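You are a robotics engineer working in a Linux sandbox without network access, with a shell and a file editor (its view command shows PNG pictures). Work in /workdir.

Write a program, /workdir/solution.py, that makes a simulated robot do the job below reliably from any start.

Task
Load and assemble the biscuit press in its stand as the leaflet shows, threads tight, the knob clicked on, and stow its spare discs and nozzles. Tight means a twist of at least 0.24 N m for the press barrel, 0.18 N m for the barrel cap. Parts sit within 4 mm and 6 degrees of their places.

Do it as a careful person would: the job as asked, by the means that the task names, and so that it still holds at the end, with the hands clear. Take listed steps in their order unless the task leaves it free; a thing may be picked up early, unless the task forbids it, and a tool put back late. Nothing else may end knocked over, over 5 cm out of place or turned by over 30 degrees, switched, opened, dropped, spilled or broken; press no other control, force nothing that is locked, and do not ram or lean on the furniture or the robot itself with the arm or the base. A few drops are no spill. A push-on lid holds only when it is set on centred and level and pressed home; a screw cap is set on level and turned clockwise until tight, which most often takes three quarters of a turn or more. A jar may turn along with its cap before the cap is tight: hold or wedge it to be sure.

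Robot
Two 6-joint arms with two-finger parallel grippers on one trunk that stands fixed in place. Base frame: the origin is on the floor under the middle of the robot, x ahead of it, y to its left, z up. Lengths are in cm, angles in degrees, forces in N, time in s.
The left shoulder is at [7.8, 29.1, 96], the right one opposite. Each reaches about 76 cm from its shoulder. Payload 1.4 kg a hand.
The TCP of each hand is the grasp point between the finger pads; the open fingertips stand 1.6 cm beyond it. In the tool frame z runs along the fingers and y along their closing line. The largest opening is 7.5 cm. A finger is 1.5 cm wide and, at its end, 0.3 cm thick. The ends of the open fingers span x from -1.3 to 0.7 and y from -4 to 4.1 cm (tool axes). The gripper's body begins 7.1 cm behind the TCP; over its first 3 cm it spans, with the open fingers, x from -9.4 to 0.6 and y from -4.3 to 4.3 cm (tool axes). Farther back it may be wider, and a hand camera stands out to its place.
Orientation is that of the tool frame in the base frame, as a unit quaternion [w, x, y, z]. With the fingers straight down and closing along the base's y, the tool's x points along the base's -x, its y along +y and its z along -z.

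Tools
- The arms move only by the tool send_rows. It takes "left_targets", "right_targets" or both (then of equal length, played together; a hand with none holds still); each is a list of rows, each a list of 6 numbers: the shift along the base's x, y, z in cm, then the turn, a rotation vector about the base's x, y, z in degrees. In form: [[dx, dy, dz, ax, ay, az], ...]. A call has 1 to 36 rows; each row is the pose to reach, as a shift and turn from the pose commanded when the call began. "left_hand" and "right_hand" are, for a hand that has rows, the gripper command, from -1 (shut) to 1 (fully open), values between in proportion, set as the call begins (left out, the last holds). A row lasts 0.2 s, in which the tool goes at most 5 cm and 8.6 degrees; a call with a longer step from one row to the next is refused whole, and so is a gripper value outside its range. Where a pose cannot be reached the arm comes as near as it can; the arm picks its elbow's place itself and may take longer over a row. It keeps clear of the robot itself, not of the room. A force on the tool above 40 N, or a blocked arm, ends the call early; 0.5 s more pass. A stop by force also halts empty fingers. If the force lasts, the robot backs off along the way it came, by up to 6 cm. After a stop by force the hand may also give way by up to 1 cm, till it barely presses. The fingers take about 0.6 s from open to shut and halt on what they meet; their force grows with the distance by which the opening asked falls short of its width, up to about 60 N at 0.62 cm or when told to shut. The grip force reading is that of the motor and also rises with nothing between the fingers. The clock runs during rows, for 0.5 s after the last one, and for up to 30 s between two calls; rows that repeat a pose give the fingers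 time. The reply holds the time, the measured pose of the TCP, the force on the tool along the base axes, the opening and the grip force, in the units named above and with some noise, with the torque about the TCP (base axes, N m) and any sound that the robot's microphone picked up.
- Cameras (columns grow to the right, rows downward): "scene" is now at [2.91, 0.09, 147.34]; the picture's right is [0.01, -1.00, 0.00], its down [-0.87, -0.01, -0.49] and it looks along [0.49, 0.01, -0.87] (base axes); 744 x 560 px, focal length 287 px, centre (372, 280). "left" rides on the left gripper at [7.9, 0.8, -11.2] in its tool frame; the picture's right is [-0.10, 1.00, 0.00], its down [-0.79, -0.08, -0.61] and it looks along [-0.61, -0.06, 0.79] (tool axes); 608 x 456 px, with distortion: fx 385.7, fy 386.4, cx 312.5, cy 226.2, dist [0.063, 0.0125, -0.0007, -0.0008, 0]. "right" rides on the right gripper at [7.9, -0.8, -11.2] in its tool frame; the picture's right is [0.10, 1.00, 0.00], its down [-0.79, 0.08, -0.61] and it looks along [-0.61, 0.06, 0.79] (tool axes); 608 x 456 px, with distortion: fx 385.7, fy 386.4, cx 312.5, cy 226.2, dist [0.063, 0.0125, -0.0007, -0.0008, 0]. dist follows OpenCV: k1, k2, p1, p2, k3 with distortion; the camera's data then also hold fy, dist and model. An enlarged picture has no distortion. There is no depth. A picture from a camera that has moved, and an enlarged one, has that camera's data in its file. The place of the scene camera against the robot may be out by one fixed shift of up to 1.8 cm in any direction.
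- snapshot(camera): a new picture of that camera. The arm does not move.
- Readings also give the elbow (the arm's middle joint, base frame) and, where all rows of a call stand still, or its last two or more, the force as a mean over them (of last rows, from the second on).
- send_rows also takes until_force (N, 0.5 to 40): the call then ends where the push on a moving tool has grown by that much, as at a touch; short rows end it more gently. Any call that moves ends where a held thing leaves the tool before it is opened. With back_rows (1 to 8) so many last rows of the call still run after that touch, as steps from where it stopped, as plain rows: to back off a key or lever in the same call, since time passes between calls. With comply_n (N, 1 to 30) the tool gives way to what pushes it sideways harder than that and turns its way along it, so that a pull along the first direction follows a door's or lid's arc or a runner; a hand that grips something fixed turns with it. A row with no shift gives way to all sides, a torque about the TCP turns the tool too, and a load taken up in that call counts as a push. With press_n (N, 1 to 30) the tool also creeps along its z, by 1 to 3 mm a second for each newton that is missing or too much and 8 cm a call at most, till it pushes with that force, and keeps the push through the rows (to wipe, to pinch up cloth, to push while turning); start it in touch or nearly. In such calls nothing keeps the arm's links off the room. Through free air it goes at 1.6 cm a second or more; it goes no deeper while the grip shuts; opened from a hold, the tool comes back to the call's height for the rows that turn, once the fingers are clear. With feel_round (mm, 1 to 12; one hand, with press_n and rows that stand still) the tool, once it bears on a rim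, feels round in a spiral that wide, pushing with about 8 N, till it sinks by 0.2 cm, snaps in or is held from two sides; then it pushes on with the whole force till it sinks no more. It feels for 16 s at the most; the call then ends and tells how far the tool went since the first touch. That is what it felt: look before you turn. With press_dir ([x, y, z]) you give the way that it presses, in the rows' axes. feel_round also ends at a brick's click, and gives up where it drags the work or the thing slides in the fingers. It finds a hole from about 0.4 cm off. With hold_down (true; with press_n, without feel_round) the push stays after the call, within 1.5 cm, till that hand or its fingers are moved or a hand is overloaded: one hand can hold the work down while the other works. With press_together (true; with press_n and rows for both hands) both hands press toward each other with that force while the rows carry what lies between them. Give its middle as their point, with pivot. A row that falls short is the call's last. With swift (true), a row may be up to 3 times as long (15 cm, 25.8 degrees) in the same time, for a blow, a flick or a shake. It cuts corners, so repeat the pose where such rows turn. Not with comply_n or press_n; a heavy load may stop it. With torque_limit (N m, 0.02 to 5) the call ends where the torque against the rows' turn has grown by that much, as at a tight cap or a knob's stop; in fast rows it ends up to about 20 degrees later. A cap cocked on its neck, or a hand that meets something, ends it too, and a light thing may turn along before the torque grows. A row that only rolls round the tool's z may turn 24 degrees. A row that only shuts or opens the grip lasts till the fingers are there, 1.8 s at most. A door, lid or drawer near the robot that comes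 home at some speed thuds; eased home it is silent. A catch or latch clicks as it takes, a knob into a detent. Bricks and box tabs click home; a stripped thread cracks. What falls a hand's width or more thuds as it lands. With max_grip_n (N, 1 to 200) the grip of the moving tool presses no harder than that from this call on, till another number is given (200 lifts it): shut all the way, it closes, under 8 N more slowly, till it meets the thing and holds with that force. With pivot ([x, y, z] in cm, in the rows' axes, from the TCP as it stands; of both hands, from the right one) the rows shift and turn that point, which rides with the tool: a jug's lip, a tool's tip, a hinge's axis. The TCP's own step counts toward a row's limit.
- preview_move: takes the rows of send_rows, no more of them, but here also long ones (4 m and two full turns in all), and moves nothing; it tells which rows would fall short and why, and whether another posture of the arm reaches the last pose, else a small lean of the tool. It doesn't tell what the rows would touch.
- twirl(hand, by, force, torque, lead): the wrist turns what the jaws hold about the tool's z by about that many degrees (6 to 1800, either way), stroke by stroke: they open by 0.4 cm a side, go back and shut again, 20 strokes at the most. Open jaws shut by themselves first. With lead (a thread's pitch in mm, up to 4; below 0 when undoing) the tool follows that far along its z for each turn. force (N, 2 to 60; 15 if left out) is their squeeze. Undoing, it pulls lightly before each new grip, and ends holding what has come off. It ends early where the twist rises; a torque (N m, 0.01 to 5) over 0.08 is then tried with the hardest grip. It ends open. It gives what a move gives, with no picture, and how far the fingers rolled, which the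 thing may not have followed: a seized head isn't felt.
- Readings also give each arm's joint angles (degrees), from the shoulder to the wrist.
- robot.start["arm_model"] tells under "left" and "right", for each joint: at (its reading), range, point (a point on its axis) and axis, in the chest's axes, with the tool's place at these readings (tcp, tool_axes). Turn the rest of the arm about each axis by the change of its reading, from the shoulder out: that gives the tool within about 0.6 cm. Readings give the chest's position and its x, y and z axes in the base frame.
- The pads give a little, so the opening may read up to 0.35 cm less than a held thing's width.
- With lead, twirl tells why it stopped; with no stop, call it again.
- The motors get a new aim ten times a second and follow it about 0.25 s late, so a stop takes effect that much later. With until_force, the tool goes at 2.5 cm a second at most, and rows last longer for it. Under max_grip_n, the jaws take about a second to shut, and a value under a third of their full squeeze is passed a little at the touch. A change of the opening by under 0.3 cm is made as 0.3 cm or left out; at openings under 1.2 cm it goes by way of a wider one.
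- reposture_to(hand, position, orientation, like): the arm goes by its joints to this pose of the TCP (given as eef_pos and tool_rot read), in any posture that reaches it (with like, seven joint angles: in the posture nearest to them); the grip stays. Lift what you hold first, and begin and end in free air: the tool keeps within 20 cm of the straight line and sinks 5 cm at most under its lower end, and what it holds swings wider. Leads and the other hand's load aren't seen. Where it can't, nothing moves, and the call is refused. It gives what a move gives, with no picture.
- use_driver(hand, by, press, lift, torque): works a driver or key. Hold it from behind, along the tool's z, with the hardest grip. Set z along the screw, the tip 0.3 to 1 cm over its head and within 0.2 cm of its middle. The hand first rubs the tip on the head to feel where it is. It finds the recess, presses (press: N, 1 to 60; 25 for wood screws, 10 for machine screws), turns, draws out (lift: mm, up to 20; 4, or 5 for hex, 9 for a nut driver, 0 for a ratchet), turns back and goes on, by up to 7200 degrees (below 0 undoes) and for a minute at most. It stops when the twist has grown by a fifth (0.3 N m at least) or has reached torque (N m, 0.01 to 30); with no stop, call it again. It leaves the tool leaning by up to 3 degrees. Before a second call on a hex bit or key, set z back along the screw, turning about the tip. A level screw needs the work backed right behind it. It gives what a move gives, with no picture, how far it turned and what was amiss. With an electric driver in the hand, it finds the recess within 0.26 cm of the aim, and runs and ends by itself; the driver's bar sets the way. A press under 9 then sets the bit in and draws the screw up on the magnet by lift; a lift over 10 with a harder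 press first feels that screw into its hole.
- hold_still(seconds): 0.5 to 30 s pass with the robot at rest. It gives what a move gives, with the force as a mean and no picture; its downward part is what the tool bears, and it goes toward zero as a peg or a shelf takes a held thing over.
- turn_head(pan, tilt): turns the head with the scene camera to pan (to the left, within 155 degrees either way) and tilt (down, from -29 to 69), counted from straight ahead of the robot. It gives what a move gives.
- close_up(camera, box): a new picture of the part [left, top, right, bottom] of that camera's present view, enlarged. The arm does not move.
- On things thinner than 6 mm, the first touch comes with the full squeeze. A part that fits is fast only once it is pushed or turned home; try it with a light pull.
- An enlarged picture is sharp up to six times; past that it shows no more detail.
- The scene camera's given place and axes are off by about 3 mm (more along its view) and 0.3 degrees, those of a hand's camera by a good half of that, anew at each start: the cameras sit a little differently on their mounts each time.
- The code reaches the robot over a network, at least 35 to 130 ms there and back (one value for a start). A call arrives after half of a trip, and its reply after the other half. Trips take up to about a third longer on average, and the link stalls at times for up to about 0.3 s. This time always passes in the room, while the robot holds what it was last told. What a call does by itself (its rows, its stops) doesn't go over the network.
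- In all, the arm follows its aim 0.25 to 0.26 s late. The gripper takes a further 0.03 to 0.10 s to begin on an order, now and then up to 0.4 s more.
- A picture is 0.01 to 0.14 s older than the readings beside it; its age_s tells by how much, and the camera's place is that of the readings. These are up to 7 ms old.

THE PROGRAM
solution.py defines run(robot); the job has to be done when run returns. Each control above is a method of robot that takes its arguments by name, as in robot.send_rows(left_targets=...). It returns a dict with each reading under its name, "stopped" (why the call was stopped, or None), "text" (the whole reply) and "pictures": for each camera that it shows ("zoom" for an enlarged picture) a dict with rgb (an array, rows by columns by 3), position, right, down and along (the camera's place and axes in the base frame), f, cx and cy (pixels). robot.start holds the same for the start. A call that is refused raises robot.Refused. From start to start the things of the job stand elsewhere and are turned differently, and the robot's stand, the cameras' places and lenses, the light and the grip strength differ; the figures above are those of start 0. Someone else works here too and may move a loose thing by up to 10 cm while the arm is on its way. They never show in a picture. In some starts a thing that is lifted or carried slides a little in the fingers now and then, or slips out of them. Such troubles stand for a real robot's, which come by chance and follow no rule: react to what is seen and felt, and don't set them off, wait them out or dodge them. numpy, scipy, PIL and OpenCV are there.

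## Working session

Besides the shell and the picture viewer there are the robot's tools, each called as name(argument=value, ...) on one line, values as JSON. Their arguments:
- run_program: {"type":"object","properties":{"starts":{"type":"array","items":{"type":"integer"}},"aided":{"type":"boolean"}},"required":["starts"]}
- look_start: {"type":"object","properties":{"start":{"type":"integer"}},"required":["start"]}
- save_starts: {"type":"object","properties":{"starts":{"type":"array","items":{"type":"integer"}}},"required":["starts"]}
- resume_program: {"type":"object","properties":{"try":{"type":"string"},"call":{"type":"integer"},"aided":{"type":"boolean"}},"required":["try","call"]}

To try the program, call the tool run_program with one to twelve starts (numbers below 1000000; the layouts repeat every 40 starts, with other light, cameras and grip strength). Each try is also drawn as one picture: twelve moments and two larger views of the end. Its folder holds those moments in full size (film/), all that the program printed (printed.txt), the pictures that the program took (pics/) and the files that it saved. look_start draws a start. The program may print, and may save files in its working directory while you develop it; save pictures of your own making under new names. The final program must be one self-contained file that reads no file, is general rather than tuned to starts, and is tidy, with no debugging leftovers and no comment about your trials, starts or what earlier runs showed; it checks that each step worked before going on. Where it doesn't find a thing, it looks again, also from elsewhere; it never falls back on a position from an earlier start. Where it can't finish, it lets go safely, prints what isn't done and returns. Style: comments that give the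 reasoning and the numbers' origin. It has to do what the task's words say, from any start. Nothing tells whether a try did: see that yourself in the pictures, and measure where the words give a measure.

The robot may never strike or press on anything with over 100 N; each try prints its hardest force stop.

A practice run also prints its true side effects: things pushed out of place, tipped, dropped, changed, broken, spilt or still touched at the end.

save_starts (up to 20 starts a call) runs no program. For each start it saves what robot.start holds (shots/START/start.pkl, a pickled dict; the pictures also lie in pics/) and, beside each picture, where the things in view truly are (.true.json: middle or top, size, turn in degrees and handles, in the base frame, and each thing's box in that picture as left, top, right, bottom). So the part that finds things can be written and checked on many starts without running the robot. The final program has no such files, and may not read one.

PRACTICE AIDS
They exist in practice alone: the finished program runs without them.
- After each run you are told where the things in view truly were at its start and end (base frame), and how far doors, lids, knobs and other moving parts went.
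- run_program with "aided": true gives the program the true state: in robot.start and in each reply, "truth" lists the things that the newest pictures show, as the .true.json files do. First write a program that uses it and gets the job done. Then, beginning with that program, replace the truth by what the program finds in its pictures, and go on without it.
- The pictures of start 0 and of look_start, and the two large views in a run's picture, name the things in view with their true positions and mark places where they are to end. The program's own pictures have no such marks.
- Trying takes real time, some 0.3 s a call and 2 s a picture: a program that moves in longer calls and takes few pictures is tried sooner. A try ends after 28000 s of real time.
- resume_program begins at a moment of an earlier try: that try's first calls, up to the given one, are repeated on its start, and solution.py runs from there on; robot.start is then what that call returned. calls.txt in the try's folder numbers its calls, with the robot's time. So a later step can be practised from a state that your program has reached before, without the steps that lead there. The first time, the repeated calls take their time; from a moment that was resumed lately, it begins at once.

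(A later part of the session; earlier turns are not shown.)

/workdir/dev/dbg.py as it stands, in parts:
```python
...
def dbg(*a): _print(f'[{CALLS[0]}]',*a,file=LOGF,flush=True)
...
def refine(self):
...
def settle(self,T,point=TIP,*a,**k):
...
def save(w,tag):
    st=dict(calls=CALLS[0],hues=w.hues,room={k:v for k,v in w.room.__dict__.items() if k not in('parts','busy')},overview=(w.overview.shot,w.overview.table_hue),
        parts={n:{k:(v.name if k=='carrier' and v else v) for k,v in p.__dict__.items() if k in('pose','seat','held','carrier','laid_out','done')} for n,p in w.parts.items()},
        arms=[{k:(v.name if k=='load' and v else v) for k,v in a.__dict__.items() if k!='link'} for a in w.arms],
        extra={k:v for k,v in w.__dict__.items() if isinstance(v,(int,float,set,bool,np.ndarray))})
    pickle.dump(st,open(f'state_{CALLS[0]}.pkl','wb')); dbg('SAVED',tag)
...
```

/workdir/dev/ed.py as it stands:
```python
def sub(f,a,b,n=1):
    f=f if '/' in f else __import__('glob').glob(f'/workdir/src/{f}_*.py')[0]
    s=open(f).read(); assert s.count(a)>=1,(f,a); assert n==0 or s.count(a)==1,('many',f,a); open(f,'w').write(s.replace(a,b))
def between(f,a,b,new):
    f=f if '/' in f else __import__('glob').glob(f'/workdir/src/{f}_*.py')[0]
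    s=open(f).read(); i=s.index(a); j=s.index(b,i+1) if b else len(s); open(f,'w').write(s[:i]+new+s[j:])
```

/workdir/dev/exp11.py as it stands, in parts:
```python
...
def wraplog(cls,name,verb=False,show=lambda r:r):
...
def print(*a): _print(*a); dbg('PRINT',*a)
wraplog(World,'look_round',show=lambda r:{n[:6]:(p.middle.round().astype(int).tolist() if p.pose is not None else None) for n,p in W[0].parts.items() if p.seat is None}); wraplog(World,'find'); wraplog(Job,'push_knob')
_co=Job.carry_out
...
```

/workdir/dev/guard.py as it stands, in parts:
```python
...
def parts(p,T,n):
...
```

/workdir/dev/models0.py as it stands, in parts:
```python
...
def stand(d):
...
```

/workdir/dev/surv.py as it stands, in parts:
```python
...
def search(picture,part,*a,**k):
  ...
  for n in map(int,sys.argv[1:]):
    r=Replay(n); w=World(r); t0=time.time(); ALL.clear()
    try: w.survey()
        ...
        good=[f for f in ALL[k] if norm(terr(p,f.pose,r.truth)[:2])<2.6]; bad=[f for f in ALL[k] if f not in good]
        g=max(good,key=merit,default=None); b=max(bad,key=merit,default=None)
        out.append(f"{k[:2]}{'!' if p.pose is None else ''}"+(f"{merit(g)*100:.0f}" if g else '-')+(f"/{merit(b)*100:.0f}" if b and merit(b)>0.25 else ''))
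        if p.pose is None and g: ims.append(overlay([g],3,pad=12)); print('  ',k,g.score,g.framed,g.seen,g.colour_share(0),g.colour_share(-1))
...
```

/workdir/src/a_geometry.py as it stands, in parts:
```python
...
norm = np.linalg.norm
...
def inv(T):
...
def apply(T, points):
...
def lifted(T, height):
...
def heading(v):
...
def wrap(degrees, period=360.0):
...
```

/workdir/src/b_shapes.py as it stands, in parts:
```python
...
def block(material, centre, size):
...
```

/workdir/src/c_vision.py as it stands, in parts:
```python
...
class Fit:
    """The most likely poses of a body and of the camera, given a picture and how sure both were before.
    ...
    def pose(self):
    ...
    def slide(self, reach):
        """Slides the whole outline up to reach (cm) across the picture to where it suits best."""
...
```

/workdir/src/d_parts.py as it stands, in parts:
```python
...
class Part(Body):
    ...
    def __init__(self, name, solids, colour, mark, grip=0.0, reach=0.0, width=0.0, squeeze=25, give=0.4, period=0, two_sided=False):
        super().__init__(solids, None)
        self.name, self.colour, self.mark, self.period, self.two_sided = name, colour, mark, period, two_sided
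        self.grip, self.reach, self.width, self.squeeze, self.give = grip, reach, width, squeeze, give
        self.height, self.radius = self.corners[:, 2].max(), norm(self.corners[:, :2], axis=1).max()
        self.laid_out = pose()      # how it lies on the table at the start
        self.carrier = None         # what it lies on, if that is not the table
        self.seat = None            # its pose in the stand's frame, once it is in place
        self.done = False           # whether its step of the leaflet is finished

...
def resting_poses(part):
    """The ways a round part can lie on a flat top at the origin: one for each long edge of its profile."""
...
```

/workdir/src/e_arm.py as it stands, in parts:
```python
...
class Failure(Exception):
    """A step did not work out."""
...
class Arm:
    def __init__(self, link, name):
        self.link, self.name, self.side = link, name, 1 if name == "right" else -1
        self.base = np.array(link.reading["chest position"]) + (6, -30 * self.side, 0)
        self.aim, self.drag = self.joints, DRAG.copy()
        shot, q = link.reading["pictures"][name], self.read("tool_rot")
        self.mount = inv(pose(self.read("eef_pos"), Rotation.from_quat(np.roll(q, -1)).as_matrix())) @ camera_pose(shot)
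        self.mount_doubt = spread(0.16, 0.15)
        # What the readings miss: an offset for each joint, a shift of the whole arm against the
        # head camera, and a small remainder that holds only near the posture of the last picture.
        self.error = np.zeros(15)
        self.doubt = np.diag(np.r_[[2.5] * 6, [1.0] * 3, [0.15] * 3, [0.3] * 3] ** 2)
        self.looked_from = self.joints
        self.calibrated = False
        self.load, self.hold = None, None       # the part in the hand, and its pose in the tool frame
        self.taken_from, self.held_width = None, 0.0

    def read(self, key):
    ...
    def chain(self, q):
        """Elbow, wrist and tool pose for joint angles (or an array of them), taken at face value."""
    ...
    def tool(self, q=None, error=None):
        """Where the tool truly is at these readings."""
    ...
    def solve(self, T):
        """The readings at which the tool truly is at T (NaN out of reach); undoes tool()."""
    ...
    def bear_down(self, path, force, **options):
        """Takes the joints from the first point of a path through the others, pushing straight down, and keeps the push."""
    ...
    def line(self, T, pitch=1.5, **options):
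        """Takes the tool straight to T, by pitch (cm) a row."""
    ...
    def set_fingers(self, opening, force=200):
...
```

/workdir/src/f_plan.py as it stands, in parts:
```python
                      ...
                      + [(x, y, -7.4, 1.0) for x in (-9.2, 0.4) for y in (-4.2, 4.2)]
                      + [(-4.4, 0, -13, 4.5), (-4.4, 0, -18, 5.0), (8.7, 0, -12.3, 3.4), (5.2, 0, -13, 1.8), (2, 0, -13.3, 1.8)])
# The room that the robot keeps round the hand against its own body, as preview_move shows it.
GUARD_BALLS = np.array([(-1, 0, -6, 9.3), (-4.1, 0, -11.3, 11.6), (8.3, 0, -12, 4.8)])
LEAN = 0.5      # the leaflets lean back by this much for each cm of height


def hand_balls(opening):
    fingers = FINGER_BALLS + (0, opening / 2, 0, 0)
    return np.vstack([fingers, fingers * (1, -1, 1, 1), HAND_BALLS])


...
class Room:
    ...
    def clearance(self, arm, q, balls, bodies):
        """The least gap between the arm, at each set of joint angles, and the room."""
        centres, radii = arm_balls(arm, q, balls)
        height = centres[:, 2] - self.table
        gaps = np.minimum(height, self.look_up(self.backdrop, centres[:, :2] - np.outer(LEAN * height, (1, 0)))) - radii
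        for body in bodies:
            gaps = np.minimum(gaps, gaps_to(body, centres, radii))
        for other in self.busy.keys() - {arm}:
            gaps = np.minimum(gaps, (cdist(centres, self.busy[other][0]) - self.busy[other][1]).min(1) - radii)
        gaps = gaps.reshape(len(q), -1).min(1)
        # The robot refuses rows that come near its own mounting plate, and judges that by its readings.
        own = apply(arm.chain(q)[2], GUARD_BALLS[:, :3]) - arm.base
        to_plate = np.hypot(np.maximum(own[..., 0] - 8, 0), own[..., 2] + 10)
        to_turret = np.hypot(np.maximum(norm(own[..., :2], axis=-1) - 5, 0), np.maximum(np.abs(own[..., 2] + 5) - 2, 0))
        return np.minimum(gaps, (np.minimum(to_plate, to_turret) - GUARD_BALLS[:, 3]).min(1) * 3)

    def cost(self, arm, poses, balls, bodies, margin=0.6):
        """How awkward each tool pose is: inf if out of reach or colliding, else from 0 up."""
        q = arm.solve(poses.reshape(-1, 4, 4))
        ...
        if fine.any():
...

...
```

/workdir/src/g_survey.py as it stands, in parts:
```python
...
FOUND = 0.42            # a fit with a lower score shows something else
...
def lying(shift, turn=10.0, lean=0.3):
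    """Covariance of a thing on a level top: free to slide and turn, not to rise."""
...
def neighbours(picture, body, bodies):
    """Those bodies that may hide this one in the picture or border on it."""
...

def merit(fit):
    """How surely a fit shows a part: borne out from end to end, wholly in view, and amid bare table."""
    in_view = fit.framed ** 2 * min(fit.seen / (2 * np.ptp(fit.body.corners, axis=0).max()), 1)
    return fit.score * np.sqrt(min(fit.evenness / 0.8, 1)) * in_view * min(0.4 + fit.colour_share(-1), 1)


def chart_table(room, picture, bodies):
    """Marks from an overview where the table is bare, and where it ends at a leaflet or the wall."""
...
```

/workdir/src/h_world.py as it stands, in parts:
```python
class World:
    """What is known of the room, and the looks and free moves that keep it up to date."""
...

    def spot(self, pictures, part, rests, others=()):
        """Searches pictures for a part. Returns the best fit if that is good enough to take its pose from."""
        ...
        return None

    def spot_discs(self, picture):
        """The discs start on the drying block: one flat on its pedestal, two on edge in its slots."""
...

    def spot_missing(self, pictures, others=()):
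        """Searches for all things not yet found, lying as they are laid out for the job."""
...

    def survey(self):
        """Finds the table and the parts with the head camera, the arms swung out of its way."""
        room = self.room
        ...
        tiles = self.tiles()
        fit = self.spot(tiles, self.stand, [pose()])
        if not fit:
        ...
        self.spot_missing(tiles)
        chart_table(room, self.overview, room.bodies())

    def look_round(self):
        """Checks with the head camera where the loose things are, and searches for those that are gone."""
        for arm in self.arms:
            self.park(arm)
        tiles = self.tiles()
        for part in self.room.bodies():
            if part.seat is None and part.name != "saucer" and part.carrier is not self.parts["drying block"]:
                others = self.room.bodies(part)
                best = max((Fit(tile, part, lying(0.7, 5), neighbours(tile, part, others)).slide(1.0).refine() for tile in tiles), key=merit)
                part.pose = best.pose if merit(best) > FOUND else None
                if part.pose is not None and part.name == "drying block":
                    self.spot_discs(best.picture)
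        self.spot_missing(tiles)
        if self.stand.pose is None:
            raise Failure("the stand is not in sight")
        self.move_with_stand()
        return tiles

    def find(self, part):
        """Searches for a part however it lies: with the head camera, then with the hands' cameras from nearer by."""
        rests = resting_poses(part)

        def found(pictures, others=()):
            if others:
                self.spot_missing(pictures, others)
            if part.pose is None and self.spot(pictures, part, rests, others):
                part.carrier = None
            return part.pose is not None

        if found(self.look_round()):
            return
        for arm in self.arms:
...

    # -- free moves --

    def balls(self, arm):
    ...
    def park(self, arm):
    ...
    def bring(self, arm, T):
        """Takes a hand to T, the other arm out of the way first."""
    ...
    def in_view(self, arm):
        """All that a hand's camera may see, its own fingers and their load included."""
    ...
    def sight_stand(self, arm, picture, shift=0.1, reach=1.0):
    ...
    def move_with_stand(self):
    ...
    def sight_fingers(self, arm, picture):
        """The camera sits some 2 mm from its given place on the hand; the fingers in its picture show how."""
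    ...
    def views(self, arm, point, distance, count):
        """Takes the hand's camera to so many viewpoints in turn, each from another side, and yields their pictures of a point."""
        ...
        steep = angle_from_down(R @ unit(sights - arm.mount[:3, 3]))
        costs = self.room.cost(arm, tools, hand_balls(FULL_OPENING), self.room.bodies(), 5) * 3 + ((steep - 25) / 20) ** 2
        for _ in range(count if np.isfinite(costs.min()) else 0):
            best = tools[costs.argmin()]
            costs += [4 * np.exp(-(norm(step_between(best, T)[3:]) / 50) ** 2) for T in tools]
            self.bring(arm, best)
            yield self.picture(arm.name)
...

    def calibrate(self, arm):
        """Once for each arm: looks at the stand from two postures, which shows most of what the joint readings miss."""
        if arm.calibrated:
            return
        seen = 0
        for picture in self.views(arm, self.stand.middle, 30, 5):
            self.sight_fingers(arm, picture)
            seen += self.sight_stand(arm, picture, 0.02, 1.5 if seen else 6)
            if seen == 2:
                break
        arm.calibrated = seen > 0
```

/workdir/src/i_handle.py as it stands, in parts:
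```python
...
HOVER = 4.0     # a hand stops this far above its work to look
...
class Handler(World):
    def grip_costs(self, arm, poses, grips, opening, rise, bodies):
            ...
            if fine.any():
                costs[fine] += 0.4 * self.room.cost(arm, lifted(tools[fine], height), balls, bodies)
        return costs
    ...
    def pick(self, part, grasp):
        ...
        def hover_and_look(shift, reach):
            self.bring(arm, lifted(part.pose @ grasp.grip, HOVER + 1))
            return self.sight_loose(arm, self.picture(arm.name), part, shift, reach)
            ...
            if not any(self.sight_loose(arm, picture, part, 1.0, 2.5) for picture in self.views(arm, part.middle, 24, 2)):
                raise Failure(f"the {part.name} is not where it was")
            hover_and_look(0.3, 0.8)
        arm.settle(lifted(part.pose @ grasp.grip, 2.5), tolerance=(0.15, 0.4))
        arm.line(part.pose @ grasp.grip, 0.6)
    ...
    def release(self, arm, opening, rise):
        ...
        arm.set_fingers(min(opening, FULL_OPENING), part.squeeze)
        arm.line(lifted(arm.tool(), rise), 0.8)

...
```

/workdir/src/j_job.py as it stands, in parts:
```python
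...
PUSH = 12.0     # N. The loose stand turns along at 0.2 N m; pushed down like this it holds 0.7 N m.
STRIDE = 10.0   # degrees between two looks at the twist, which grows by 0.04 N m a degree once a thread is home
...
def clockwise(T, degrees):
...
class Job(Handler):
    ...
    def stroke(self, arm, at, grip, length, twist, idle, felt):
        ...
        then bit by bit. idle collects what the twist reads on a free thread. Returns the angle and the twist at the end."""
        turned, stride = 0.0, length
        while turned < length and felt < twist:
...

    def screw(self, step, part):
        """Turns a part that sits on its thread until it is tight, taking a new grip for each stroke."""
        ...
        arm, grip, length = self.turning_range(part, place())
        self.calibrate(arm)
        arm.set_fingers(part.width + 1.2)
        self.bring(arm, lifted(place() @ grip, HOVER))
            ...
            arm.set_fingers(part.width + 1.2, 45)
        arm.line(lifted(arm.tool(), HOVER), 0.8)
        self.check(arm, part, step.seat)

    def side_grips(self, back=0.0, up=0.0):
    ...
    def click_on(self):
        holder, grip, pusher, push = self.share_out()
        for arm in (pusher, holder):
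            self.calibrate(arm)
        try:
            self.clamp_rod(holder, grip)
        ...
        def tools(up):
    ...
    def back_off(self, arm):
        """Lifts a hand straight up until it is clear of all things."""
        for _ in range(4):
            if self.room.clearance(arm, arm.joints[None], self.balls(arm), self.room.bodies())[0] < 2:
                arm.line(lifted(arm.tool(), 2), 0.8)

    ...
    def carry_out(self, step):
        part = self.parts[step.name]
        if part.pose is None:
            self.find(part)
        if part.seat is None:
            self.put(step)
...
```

```bash
cd /workdir && python3 - <<'E'
exec(open('/workdir/dev/ed.py').read())
sub('f','''# The room that the robot keeps round the hand against its own body, as preview_move shows it.
GUARD_BALLS = np.array([(-1, 0, -6, 9.3), (-4.1, 0, -11.3, 11.6), (8.3, 0, -12, 4.8)])
''','''# The robot's mounting plate overhangs the table. Its front edge, underside and top, as preview_move shows them:
PLATE_EDGE, PLATE_BOTTOM, PLATE_TOP = 16.0, 79.5, 85.5
''')
sub('f','(8.7, 0, -12.3, 3.4)','(8.4, 0, -12.2, 2.9)')
between('f',"        # The robot refuses rows that come near","    def cost(",'''        # The robot keeps 0.5 cm between the hand and its own plate and shoulder, and judges that by the joints' aims.
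        for joints in (q, q + arm.error[:6]):
            own = apply(arm.chain(joints)[2], balls[:, :3])
            to_plate = np.hypot(np.maximum(own[..., 0] - PLATE_EDGE, 0), own[..., 2] - own[..., 2].clip(PLATE_BOTTOM, PLATE_TOP))
            own = own - arm.base
            to_shoulder = np.hypot(np.maximum(norm(own[..., :2], axis=-1) - 6.3, 0), own[..., 2] - own[..., 2].clip(-10, 2))
            gaps = np.minimum(gaps, ((np.minimum(to_plate, to_shoulder) - balls[:, 3]).min(1) - 0.6) / 2)
        return gaps

''')
sub('f','''def hand_balls(opening):''','''def drawn_up(tool, height):
    """A tool pose raised by so much: straight up or, near the robot, along the fingers and out from under its plate."""
    along = tool[..., :3, 2] / np.minimum(tool[..., 2:3, 2], -0.7)
    return pose(height * np.where(tool[..., :1, 3] < PLATE_EDGE + 8, along, Z)) @ tool


def hand_balls(opening):''')
sub('i','lifted(tools[fine], height)','drawn_up(tools[fine], height)')
sub('i','self.bring(arm, lifted(part.pose @ grasp.grip, HOVER + 1))','self.bring(arm, drawn_up(part.pose @ grasp.grip, HOVER + 1))')
sub('i','arm.settle(lifted(part.pose @ grasp.grip, 2.5), tolerance','arm.settle(drawn_up(part.pose @ grasp.grip, 2.5), tolerance')
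sub('i','''        arm.line(lifted(arm.tool(), HOVER), 0.8)

    def release''','''        arm.line(drawn_up(arm.tool(), HOVER), 0.8)

    def release''')
sub('i','arm.line(lifted(arm.tool(), rise), 0.8)','arm.line(drawn_up(arm.tool(), rise), 0.8)')
sub('j','arm.line(lifted(arm.tool(), 2), 0.8)','arm.line(drawn_up(arm.tool(), 2), 0.8)')
sub('j','"""Lifts a hand straight up until','"""Lifts a hand until')
sub('i','''                raise Failure(f"the {part.name} is not where it was")
            hover''','''                part.not_at.append(part.middle)
                raise Failure(f"the {part.name} is not where it was")
            hover''')
sub('d','''        self.done = False ''','''        self.not_at = []            # places where a close look did not find it
        self.done = False ''')
sub('g','def merit(fit):','def merit(fit, part):')
sub('g','''    return fit.score * np.sqrt''','''    doubts = sum(norm(apply(fit.pose, Z * part.height / 2) - place) < 2 for place in part.not_at)
    return 0.7 ** doubts * fit.score * np.sqrt''')
between('h','    def spot(self','    def spot_discs','''    def accept(self, part, fits):
        """Takes a part's pose from the best of some fits and returns that fit, if it is good enough."""
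        best = max(fits, key=lambda fit: merit(fit, part), default=None)
        if best is None or merit(best, part) < FOUND:
            part.pose = None
            return None
        part.pose = best.pose
        if part.name == "drying block":
            self.spot_discs(best.picture)
        if part.name == "dough" and part.carrier:
            part.carrier.pose = part.pose @ inv(part.laid_out)
        return best

    def spot(self, pictures, part, others=()):
        """Searches pictures for a part: as it was laid out or, once it has been handled, however it may lie."""
        if part.laid_out is None:
            part.carrier = None
        rests, bodies = resting_poses(part) if part.laid_out is None else [part.laid_out], self.room.bodies(part) + list(others)
        return self.accept(part, [fit for picture in pictures for fit in search(picture, part, rests, self.room, bodies)])

''')
between('h','    def spot_missing','    def survey','''    def missing(self):
        """The things to search for. The saucer and the discs are found by way of the dough and the drying block."""
        rack = self.parts["drying block"]
        return [part for part in self.parts.values()
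                if part.pose is None and part.name != "saucer" and not (part.carrier is rack and rack.pose is None)]

    def spot_missing(self, pictures, others=()):
        for part in self.missing():
            self.spot(pictures, part, others)

''')
sub('h','fit = self.spot(tiles, self.stand, [pose()])','fit = self.spot(tiles, self.stand)')
sub('h','''        chart_table(room, self.overview, room.bodies())
''','''        chart_table(room, self.overview, room.bodies())
        for arm in self.arms:
            self.calibrate(arm)
''')
sub('h','''"""Finds the table and the parts with the head camera, the arms swung out of its way."""''','''"""Finds the table and the parts with the head camera, the arms swung out of its way; then calibrates the arms."""''')
between('h','    def look_round','    # -- free moves','''    def look_round(self):
        """Checks with the head camera where the loose things are, and searches for those that are gone."""
        for arm in self.arms:
            self.park(arm)
        tiles = self.tiles()
        for part in self.room.bodies():
            in_plain_view = part.pose is not None and part.pose[0, 3] > PLATE_EDGE + 7      # the plate hides what is nearer
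            if in_plain_view and part.seat is None and part.name != "saucer" and part.carrier is not self.parts["drying block"]:
                others = self.room.bodies(part)
                self.accept(part, [Fit(tile, part, lying(0.7, 5), neighbours(tile, part, others)).slide(1.0).refine() for tile in tiles])
            elif part.not_at and norm(part.middle - part.not_at[-1]) < 1:
                part.pose = None
        self.spot_missing(tiles)
        if self.stand.pose is None:
            raise Failure("the stand is not in sight")
        self.move_with_stand()

    def find_missing(self):
        """Searches the table with the hands' cameras, first where the head camera can't see."""
        for x, y in ((19, 4), (19, 20), (19, 36), (36, 2), (36, 18), (36, 36), (56, 6), (56, 26)):
            for arm in self.arms:
                if not self.missing():
                    return
                for picture in self.views(arm, np.array([x, -arm.side * y, self.room.table]), 32, 1):
                    picture.pose = arm.tool() @ arm.mount
                    self.spot_missing([picture], self.in_view(arm)[-1:])
        for part in self.missing():
            if part.period != 360:      # perhaps it has fallen over
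                part.laid_out = None

''')
sub('h','''self.room.bodies(), 5) * 3 + ((steep - 25) / 20) ** 2
''','''self.room.bodies(), 5) * 3 + ((steep - 25) / 20) ** 2
        eyes = apply(tools, arm.mount[None, :3, 3])[:, 0]
        past_plate = point[0] + (eyes[:, 0] - point[0]) * (PLATE_TOP - point[2]) / np.maximum(eyes[:, 2] - point[2], 1) - PLATE_EDGE
        costs += np.clip(7 - past_plate, 0, None) ** 2 / 3
''')
between('h','    def calibrate',None,'''    def calibrate(self, arm):
        """Looks at the stand from two postures, which shows most of what an arm's joint readings miss."""
        seen = 0
        for picture in self.views(arm, self.stand.middle, 30, 6):
            self.sight_fingers(arm, picture)
            seen += self.sight_stand(arm, picture, 0.02, 1.5 if seen else 6)
            if seen == 2:
                return
        if not seen:
            raise Failure(f"the {arm.name} hand's camera does not find the stand")
''')
sub('e','''        self.calibrated = False
''','')
sub('i','''        self.calibrate(arm)
''','')
sub('j','''        self.calibrate(arm)
        arm.set_fingers(part.width + 1.2)''','''        arm.set_fingers(part.width + 1.2)''')
sub('j','''        for arm in (pusher, holder):
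            self.calibrate(arm)
''','')
sub('j','''        self.calibrate(arm)
''','')
sub('j','''        if part.pose is None:
            self.find(part)
''','''        self.find_missing()     # all of them, for the arms can keep clear only of what is known
        if part.pose is None:
            raise Failure(f"the {part.name} is nowhere to be seen")
''')
between('j','        turned, stride = 0.0, length','    def screw','''        turned, stopped = 0.0, False
        while turned < length and felt < twist:
            further = min(turned + (STRIDE / 4 if felt > 0.12 else STRIDE if stopped or felt > 0.06 else length), length)
            path = arm.solve(clockwise(at, np.linspace(turned, further, max(int((further - turned) / 5), 3) + 1)) @ grip)
            try:
                arm.bear_down(path, PUSH, **{"torque_limit": 0.3} if further - turned > STRIDE else {})
            except Stopped:
                if further - turned <= STRIDE:
                    raise
                turned, stopped = max(-wrap(heading((inv(at) @ arm.tool() @ inv(grip))[:3, 0]) + 90) + 90, 0), True
                continue
            turned, stopped, reading = further, False, arm.read("moment")[2]
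            felt = reading - np.median(idle)
            if felt < 0.12:
                idle.append(reading)
        return turned, felt

''')
sub('/workdir/dev/surv.py','key=merit','key=lambda f:merit(f,p)',0); sub('/workdir/dev/surv.py','merit(g)','merit(g,p)',0); sub('/workdir/dev/surv.py','merit(b)','merit(b,p)',0)
sub('/workdir/dev/surv.py','w=World(r);','w=World(r); w.calibrate=lambda a:0;')
sub('/workdir/dev/exp11.py',"wraplog(World,'find'); ","wraplog(World,'find_missing',show=lambda r:[p.name for p in W[0].missing()]); ")
sub('/workdir/dev/dbg.py',"'laid_out','done')","'laid_out','done','not_at')")
E
python3 dev/plans.py 5 19 31 33 35 & python3 dev/plans.py 3 32 38 12; wait; python3 dev/why.py 19:dough 19:knob
```

```text
3 real l1 r0 l11+l0 (r180) r0 r0 l1 (r180) l1 (l) l4 l4 r1 r0 8s
5 real l1 r0 l8+l0 (l180) l0 l0 l0 (l180) l0 (l) r1 r1 r0 l2 8s
19 [by0 0.56] l1 r0 l6+l0 (l180) l1 l0 l1 (l180) l2 (l) r1 r1 r1 r2 9s
32 [by0 0.45] l0 r0 l5+l4+l0 (l180) l0 l0 l0 (l180) l0 (r) r0R90 r0R90 r4 r1 20s
31 [by0 0.37] l0 r0 l4+l0 (l180) l0 l1 l0 (l180) l0 (l) r0 r1 r2 r1 12s
38 [by90 0.13] r2 r1 r9+r2 (r100) r2 l3 l4 (r100) l6 (FAIL) r2R68 r1R75 r6 r1 7s
33 [by0 0.34] l2 r0 l5+l0 (l180) l0 l0 l0 (l180) l2 (l) r1 r1 l0 r0 10s
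12 real l9+r2 r1 l8+r1 (r110) r2 l3 l5 (r110) l3 (l) r2 r0 r1 r2 7s
35 [by0 0.47] l0 r0 l5+l4+l0 (l180) l0 l0 l1 (l180) l0 (l) r0 r1 r0 r1 13s
19 dough [17.4  -1.2  75.83]
   left 0 room0.4 lean30@171 cam@171 | sta0.3 lean38@171 cam@171 | room0.3 lean38@161 cam@161 | room0.2 lean23@171 cam@171 | room0.1 lean30@161 cam@161
   left 5 room-0.1 lean8@-179 cam@-179 | room-0.2 lean0@0 cam@-179 | room-0.2 lean15@-179 cam@-179 | room-0.3 lean8@171 cam@171 | room-0.4 lean8@1 cam@-179
   right 0 room0.4 lean30@171 cam@171 | sta0.3 lean38@171 cam@171 | room0.3 lean38@161 cam@161 | room0.2 lean23@171 cam@171 | room0.1 lean30@161 cam@161
   right 5 room-0.1 lean8@-179 cam@-179 | room-0.2 lean0@0 cam@-179 | room-0.2 lean15@-179 cam@-179 | room-0.3 lean8@171 cam@171 | room-0.4 lean8@1 cam@-179
19 knob [18.   24.6  74.45]
   left 0 room1.2 lean38@175 cam@175 | room1.2 lean38@-175 cam@-175 | room0.9 lean38@165 cam@165 | room0.9 lean38@-165 cam@-165 | room0.9 lean30@175 cam@175
   left 5 room0.0 lean60@-175 cam@-175 | room0.0 lean60@175 cam@175 | room0.0 lean23@175 cam@175 | room0.0 lean23@-175 cam@-175 | room-0.0 lean52@175 cam@175
   right 0 room0.4 lean38@145 cam@145 | plu0.2 lean45@145 cam@145 | room0.2 lean45@135 cam@135 | room0.2 lean30@145 cam@145 | room-0.0 lean38@135 cam@135
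   right 5 room-0.4 lean60@145 cam@145 | room-0.4 lean52@145 cam@145 | room-0.4 lean60@145 cam@-35 | room-0.4 lean45@135 cam@135 | room-0.4 lean23@145 cam@145
```

```bash
cd /workdir && wc -l src/* && cat dev/mk.sh && cat dev/log.sh
```

```text
    94 src/a_geometry.py
   111 src/b_shapes.py
   314 src/c_vision.py
   129 src/d_parts.py
   222 src/e_arm.py
   156 src/f_plan.py
    96 src/g_survey.py
   250 src/h_world.py
   181 src/i_handle.py
   344 src/j_job.py
  1897 total
#!/bin/bash
# usage: mk.sh [dev file]  -> solution.py
cd /workdir; cat src/[a-z]_*.py > solution.py
for f in "$@"; do cat $f >> solution.py; done
python3 -c "compile(open('/workdir/solution.py').read(),'s','exec')"
#!/bin/bash
# log.sh RUN [from to] : brief or full dbg log
f=$(ls -d /workdir/runs/$(printf %03d $1)_*${S:+start$S} | head -1)/dbg.txt
if [ -z "$2" ]; then grep -v -e '   bear' -e 'follow at' -e '  sight' -e '  settle' -e '  fingers' -e ' J want' -e '^  File' -e '^    ' -e SAVED $f | sed 's/np.float64//g' | cut -c1-220
else awk -F'[][]' -v a=$2 -v b=$3 '($2>=a&&$2<=b)' $f | sed 's/np.float64//g; s/  */ /g' | cut -c1-200; fi
```

```bash
cd /workdir && cat src/j_job.py
```

```text
# ---------------------------------------------------------------------------
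# The job.
# ---------------------------------------------------------------------------

PUSH = 12.0     # N. The loose stand turns along at 0.2 N m; pushed down like this it holds 0.7 N m.
STRIDE = 10.0   # degrees between two looks at the twist, which grows by 0.04 N m a degree once a thread is home


class Step:
    """One picture of the leaflet. seat: the part's place in the stand's frame; short: how far above that the
    hand ends its way down; entry: how much higher again the part is clear of what it goes into;
    twist: what a thread is tightened to, in N m."""

    def __init__(self, name, seat, short, entry, receiver=None, twist=0.0, click=False, rim=None, slack=0.4):
        self.name, self.seat, self.short, self.entry = name, seat, short, entry
        self.receiver, self.twist, self.click, self.rim, self.slack = receiver, twist, click, rim or entry, slack
        self.set_on = lifted(seat, short) if twist or click else seat       # where it rests before it is made fast


STEPS = [
    Step("ring", pose((*SOCKET, BOARD)), 0, 0.6, slack=0.3),
    Step("red disc", pose((*SOCKET, 2.6)), 1.4, 0, "ring"),
    Step("barrel", pose((*SOCKET, 3.0)), 0.6, 0.2, "ring", twist=0.48),
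    Step("dough", pose((*SOCKET, 3.0)), 8.0, 2.0, "barrel", slack=0.8),
    Step("plunger", pose((*SOCKET, 8.0)), 0, 5.0, "barrel", slack=2),
    Step("cap", pose((*SOCKET, 12.05)), 0.6, 4.55, "plunger", twist=0.36, rim=3.4, slack=0.8),
    Step("knob", pose((*SOCKET, 16.05)), 0.3, 0.85, "plunger", click=True, slack=0.45),
    Step("blue disc", on_edge(*SLOTS[0], BOARD), 0, 1.6, slack=1),
    Step("yellow disc", on_edge(*SLOTS[1], BOARD), 0, 1.6, slack=1),
    Step("first nozzle", pose((*PEGS[0], BOARD)), 0, 1.2),
    Step("second nozzle", pose((*PEGS[1], BOARD)), 0, 1.2)]


def clockwise(T, degrees):
    return T @ upright((0, 0, 0), -np.asarray(degrees, float))


class Job(Handler):
    def turning_range(self, part, at):
        """The arm, the grip at the start of a stroke and the stroke's length with which a part is best turned."""
        grips, costs, _ = rim_grips(part, 30)
        costs = costs + (angle_from_down(grips[:, :3, 2]) / 31) ** 2       # a tilted hand has to swing round as it turns
        turns, options = np.arange(0, 360, STRIDE), []
        for arm in self.arms:
            each = self.grip_costs(arm, clockwise(at, turns), grips, part.width + 1.2, HOVER, self.room.bodies(part))
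            for count in range(3, 19):
                total = costs + np.mean([np.roll(each, -k, 0) for k in range(count + 1)], axis=0) + 30 / count
                first, grip = np.unravel_index(total.argmin(), total.shape)
                options.append((total.min(), arm, clockwise(pose(), turns[first]) @ grips[grip], count * STRIDE))
        cost, *choice = min(options, key=lambda option: option[0])
        if not np.isfinite(cost):
            raise Failure(f"no hand has room to turn the {part.name}")
        return choice

    def stroke(self, arm, at, grip, length, twist, idle, felt):
        """Turns what the hand grips by up to length degrees, pushing down: in one go while the thread runs free,
        then bit by bit. idle collects what the twist reads on a free thread. Returns the angle and the twist at the end."""
        turned, stopped = 0.0, False
        while turned < length and felt < twist:
            further = min(turned + (STRIDE / 4 if felt > 0.12 else STRIDE if stopped or felt > 0.06 else length), length)
            path = arm.solve(clockwise(at, np.linspace(turned, further, max(int((further - turned) / 5), 3) + 1)) @ grip)
            try:
                arm.bear_down(path, PUSH, **{"torque_limit": 0.3} if further - turned > STRIDE else {})
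            except Stopped:
                if further - turned <= STRIDE:
                    raise
                turned, stopped = max(-wrap(heading((inv(at) @ arm.tool() @ inv(grip))[:3, 0]) + 90) + 90, 0), True
                continue
            turned, stopped, reading = further, False, arm.read("moment")[2]
            felt = reading - np.median(idle)
            if felt < 0.12:
                idle.append(reading)
        return turned, felt

    def screw(self, step, part):
        """Turns a part that sits on its thread until it is tight, taking a new grip for each stroke."""
        def place():
            return self.stand.pose @ lifted(step.seat, step.short / 2)
        part.seat = lifted(step.seat, step.short / 2)
        arm, grip, length = self.turning_range(part, place())
        arm.set_fingers(part.width + 1.2)
        self.bring(arm, lifted(place() @ grip, HOVER))
        self.sight_work(arm, part)
        arm.settle(lifted(place() @ grip, 2), tolerance=(0.15, 0.4))
        arm.line(place() @ grip, 0.6)
        total, idle, felt = 0.0, [0.07], 0.0
        while felt < step.twist:
            if total > 1800:
                raise Failure(f"the {part.name} does not take its thread")
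            if total:
                arm.follow(arm.solve(clockwise(place(), np.linspace(length, 0, int(length / 7) + 2)[1:]) @ grip))
            self.sight_work(arm, part)
            arm.settle(place() @ grip, tolerance=(0.1, 0.2))
            arm.set_fingers(0, 45)
            turned, felt = self.stroke(arm, place(), grip, length, step.twist, idle, felt)
            total += turned
            arm.play([arm.rest(arm.joints)] * 2)
            arm.set_fingers(part.width + 1.2, 45)
        arm.line(lifted(arm.tool(), HOVER), 0.8)
        self.check(arm, part, step.seat)

    def side_grips(self, back=0.0, up=0.0):
        """Tool poses all round the rod, in the 2.5 cm between cap and knob, with the fingers' slanted edges
        flat on the cap and their upper corners 0.65 cm past the rod's axis; or so far back and up from there."""
        cap, R = self.parts["cap"], about(2, np.arange(0, 360, 5)) @ about(1, 54) @ DOWN
        return pose(cap.pose[:3, 3] + Z * (cap.height + up) - R @ (-0.69, 0, 1.6) - (0.15 + back) * unit(R[:, :, 2] * (1, 1, 0)), R)

    def pushes(self, up):
        """Tool poses, leaning by up to 45 degrees, with the lowest corner of the shut fingertips so far above the knob."""
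        knob = self.parts["knob"]
        leans = [(a, b, 0) for a in range(-45, 46, 15) for b in range(-45, 46, 15) if np.hypot(a, b) <= 45]
        R = (about(2, np.arange(0, 360, 15))[:, None] @ rot(leans) @ DOWN).reshape(-1, 3, 3)
        corners = np.array([R @ (x, 0, 1.6) for x in (-0.69, 0.68)])
        return pose(apply(knob.pose, Z * knob.height) + up * Z - corners[corners[..., 2].argmin(0), np.arange(len(R))], R)

    def share_out(self):
        """Which arm holds the rod with which side grip, and which pushes the knob with which push."""
        room, options = self.room, []
        others = room.bodies(*(self.parts[name] for name in ("cap", "plunger", "knob")))
        for holder, pusher in (self.arms, self.arms[::-1]):
            holds = sum(room.cost(holder, T, hand_balls(3), others, 2) for T in (self.side_grips(), self.side_grips(4, 1.5)))
            for grip in np.flatnonzero(np.isfinite(holds))[::2]:
                room.busy = {holder: arm_balls(holder, holder.solve(self.side_grips()[grip, None]), hand_balls(0.7))}
                costs = sum(room.cost(pusher, self.pushes(up), hand_balls(0), room.bodies(self.parts["knob"]), 4) for up in (0, 3))
                costs += holds[grip] + (angle_from_down(self.pushes(0)[:, :3, 2]) / 25) ** 2
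                options.append((costs.min(), holder, grip, pusher, costs.argmin()))
        room.busy = {}
        cost, *choice = min(options, key=lambda option: option[0], default=[np.inf])
        if not np.isfinite(cost):
            raise Failure("the hands cannot both get at the knob")
        return choice

    def clamp_rod(self, arm, grip):
        """Pinches the rod with the fingers resting on the cap. A push on the knob then goes into the cap, not the dough."""
        arm.set_fingers(3)
        self.bring(arm, self.side_grips(4, 1.5)[grip])
        for opening, back, up in ((3, 2.5, 0.5), (3, 0, 0.4), (1.5, 0, 0.3)):
            arm.set_fingers(opening)
            picture = self.picture(arm.name)
            self.sight_stand(arm, picture)
            self.sight(arm, picture, self.parts["cap"], spread(0.05, 0.3), 0.4)
            arm.settle(self.side_grips(back, up)[grip], tolerance=(0.1, 0.2))
        self.lower(arm, self.side_grips(0, -0.15)[grip])
        arm.set_fingers(0)
        if arm.opening < 0.3:
            raise Failure("the fingers missed the rod")

    def push_knob(self, arm, push):
        """Pushes on the knob with the shut fingertips, harder and harder. Tells whether it was heard to snap on."""
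        arm.set_fingers(0, 20)
        self.bring(arm, self.pushes(3)[push])
        self.sight_work(arm, self.parts["knob"])
        arm.settle(self.pushes(1)[push], tolerance=(0.15, 0.3))
        self.lower(arm, self.pushes(-0.3)[push])
        q = arm.joints
        snapped = any("snap" in arm.bear_down([q, q], force)["text"] for force in range(8, 37, 4))
        arm.play([arm.rest(q)] * 2)
        return snapped

    def click_on(self):
        holder, grip, pusher, push = self.share_out()
        try:
            self.clamp_rod(holder, grip)
            self.room.busy[holder] = arm_balls(holder, holder.joints[None], hand_balls(holder.opening))
            snapped = self.push_knob(pusher, push)
        finally:
            self.back_off(pusher)
            self.park(pusher)
            self.room.busy = {}
            if norm(step_between(holder.tool(), self.side_grips()[grip])[:3]) < 4:      # it has to come out sideways
                holder.set_fingers(3)
                holder.line(lifted(holder.tool(), 0.4))
                holder.line(self.side_grips(4, 1.5)[grip], 0.8)
        if not snapped:
            raise Failure("the knob did not snap on")

    def take(self, step, part):
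        """Picks a part up in a grip that suits its place, if need be after moving it to a better spot."""
        for _ in range(3):
            target, lying_down = self.stand.pose @ lifted(step.seat, step.short + 0.4 * (step.entry == 0)), 45 < part.tilt < 135
            if step.seat[2, 2] < 0.5:       # the pads square up a disc best by its faces
                choices = [face_grips(part)] * int(lying_down) + [rim_grips(part, 135)]
            else:                           # a barrel that is held askew can't be set on its thread level enough
                choices = [] if lying_down and part.name == "barrel" else [rim_grips(part, 45)]
            for choice in choices:
                grasp = self.plan(part, part.pose, [target], step.entry + HOVER, choice)
                if grasp:
                    self.pick(part, grasp)
                    return grasp, inv(target) @ grasp.target
            self.stage(part, target, step.entry + HOVER)
        raise Failure(f"no hand can take the {part.name} to its place")

    def put(self, step):
        part = self.parts[step.name]
        if part.name == "red disc" and norm(part.middle - self.parts["ring"].middle) < 1.5:
            return self.check(self.nudge(part), part, step.seat)
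        grasp, turn = self.take(step, part)
        arm, goal = grasp.arm, lifted(step.seat, step.short) @ turn
        if not step.entry:      # it is dropped in, with the lower corners of the fingertips just above the rim
            goal = lifted(goal, 0.69 * abs(grasp.grip[2, 0]))
        for hop in (0.08, 0.11, 0.14):
            target = self.aim(arm, goal, step.entry + 0.7, self.parts.get(step.receiver))
            left = self.lower(arm, target @ inv(arm.hold), step.rim, hop)
            if left < step.slack:
                break
            arm.line(lifted(arm.tool(), step.entry + 1.5 - left), 0.5)
        else:
            raise Failure(f"the {part.name} does not go in")
        if not step.entry:
            arm.settle(target @ inv(arm.hold), apply(arm.hold, np.zeros(3)), (0.04, 0.4))
        self.release(arm, grasp.width + 0.8, HOVER)
        self.check(arm, part, step.set_on @ turn)

    def sight_seated(self, arm, picture, part):
        """Fits a part in its seat and returns its pose, or None if it is not seen there."""
        expected = part.pose
        others = [body for body in neighbours(picture, part, self.in_view(arm)) if body is not self.parts["barrel"]]
        if part.name == "dough":        # the barrel's wall blurs its edges, but its colour shows through
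            veiled = Fit(picture, Body([turned("veiled", 2.2, part.height, 1.6)], pose(part.middle - Z * part.height / 2)), EXACT, others)
            return expected if veiled.colour_share(0) > 0.65 else None
        if part.name == "red disc":     # it may hang with one edge on the ring's rim and the other in the ring's hole
            hanging = [pose(part.middle) @ upright((0, 0, 0), a) @ pose((0.2, 0, 0.5), about(1, -21)) @ pose(-0.2 * Z) for a in range(0, 360, 30)]
            fits = [Fit(picture, Body(part.solids, T), spread(0.1, 3), others).refine() for T in [expected] + hanging]
            best = max(fits, key=lambda fit: fit.score)
            return best.pose if best.score > TRACKED else None
        return part.pose if self.sight(arm, picture, part, spread(0.25, 1.5 if part.name == "plunger" else 5), 0.6) else None

    def check(self, arm, part, seat):
        """Makes sure that a part sits within 4 mm and 6 degrees of a seat; what one look doubts, two more decide."""
        part.seat, seen = seat, None
        self.move_with_stand()
        self.bring(arm, self.look_out(arm, arm.tool(), seat, part))
        for picture in chain([self.picture(arm.name)], self.views(arm, part.middle, 24, 2)):
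            if not self.sight_stand(arm, picture):
                continue
            expected, found = part.pose, self.sight_seated(arm, picture, part)
            self.move_with_stand()
            if found is not None:
                seen, off = found, inv(expected) @ found
                if norm(apply(off, Z * part.grip) - Z * part.grip) < 0.4 and angle(off[:3, 2], Z) < 6:
                    return
        part.seat, part.pose, part.done = None, seen, False
        raise Failure(f"the {part.name} is not seen in its place")

    def nudge(self, disc):
        """Pushes a disc that hangs on the ring's rim into the ring, by closing the fingers just above that rim."""
        ring = self.parts["ring"]
        R = about(2, heading(disc.pose[:3, 2]) + np.array([[90], [-90]])) @ about(1, np.arange(-30, 31, 10)) @ DOWN

        def tools(up):
            return pose(apply(ring.pose, Z * ring.height) + (up + 0.69 * np.abs(R[..., 2, :1])) * Z - R @ TIP, R).reshape(-1, 4, 4)
        costs = np.array([self.room.cost(arm, tools(0.1), hand_balls(6.4), self.room.bodies(disc, ring)) for arm in self.arms])
        side, k = np.unravel_index((costs + (angle_from_down(tools(0)[:, :3, 2]) / 22) ** 2).argmin(), costs.shape)
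        arm = self.arms[side]
        arm.set_fingers(6.4)
        self.bring(arm, tools(HOVER)[k])
        for up in (1.5, 0.1):
            self.sight_work(arm, ring)
            arm.settle(tools(up)[k], tolerance=(0.1, 0.1))
        arm.set_fingers(3.4, 10)
        arm.set_fingers(6.4, 10)
        arm.line(tools(HOVER)[k], 0.8)
        return arm

    def back_off(self, arm):
        """Lifts a hand until it is clear of all things."""
        for _ in range(4):
            if self.room.clearance(arm, arm.joints[None], self.balls(arm), self.room.bodies())[0] < 2:
                arm.line(drawn_up(arm.tool(), 2), 0.8)

    def free_hands(self):
        """Puts back what a hand still holds, lets go of all else, and lifts the hands clear."""
        for arm in self.arms:
            arm.play([arm.rest(arm.joints)] * 4)
            part = arm.load
            if part and arm.opening > arm.held_width / 2:
                self.back_off(arm)
                self.set_down(arm, arm.taken_from)
            elif part:
                arm.load, part.held, part.pose = None, False, None
            elif arm.read("finger_force") > 2:
                arm.set_fingers(min(arm.opening + 1.5, FULL_OPENING))
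            self.back_off(arm)

    def recover(self, step):
        """After a mishap: frees the hands, and finds out anew where the parts of this step are."""
        part, holder = self.parts[step.name], max(self.arms, key=lambda arm: norm(arm.joints - PARKED))
        over_seat = part.held and norm(((holder.tool() @ holder.hold) - self.stand.pose @ step.seat)[:2, 3]) < 4
        self.free_hands()
        self.look_round()
        for other in (self.parts.get(step.receiver), part):
            if other and (other.seat is not None or other is part and over_seat and part.pose is None):
                with suppress(Failure):
                    self.check(holder, other, step.set_on if other.seat is None else other.seat)

    def carry_out(self, step):
        part = self.parts[step.name]
        self.find_missing()     # all of them, for the arms can keep clear only of what is known
        if part.pose is None:
            raise Failure(f"the {part.name} is nowhere to be seen")
        if part.seat is None:
            self.put(step)
        if step.twist:
            self.screw(step, part)
        if step.click:
            self.click_on()
        part.done = True

    def to_do(self):
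        return [step for step in STEPS if not self.parts[step.name].done]

    def work(self):
        """Does the leaflet's first open step, again and again, until none is left or one keeps going wrong."""
        mishaps, failed = Counter(), None
        while self.to_do():
            try:
                if failed:
                    self.recover(failed)
                failed = None
                self.carry_out(self.to_do()[0])
            except Failure as failure:
                failed = failed or self.to_do()[0]
                mishaps[failed] += 1
                print(f"At the {failed.name}: {failure}.")
                if mishaps[failed] == 6:
                    return


def run(robot):
    job = Job(robot)
    for task in (job.survey, job.work):
        try:
            task()
        except Failure as failure:
            print(f"Stopped because {failure}.")
            break
    try:
        job.free_hands()
        for arm in job.arms:
            job.park(arm)
    except Failure as failure:
        print(f"The hands are not clear: {failure}.")
    print(f"Not done: {', '.join(step.name for step in job.to_do())}." if job.to_do() else "The press is assembled.")
```

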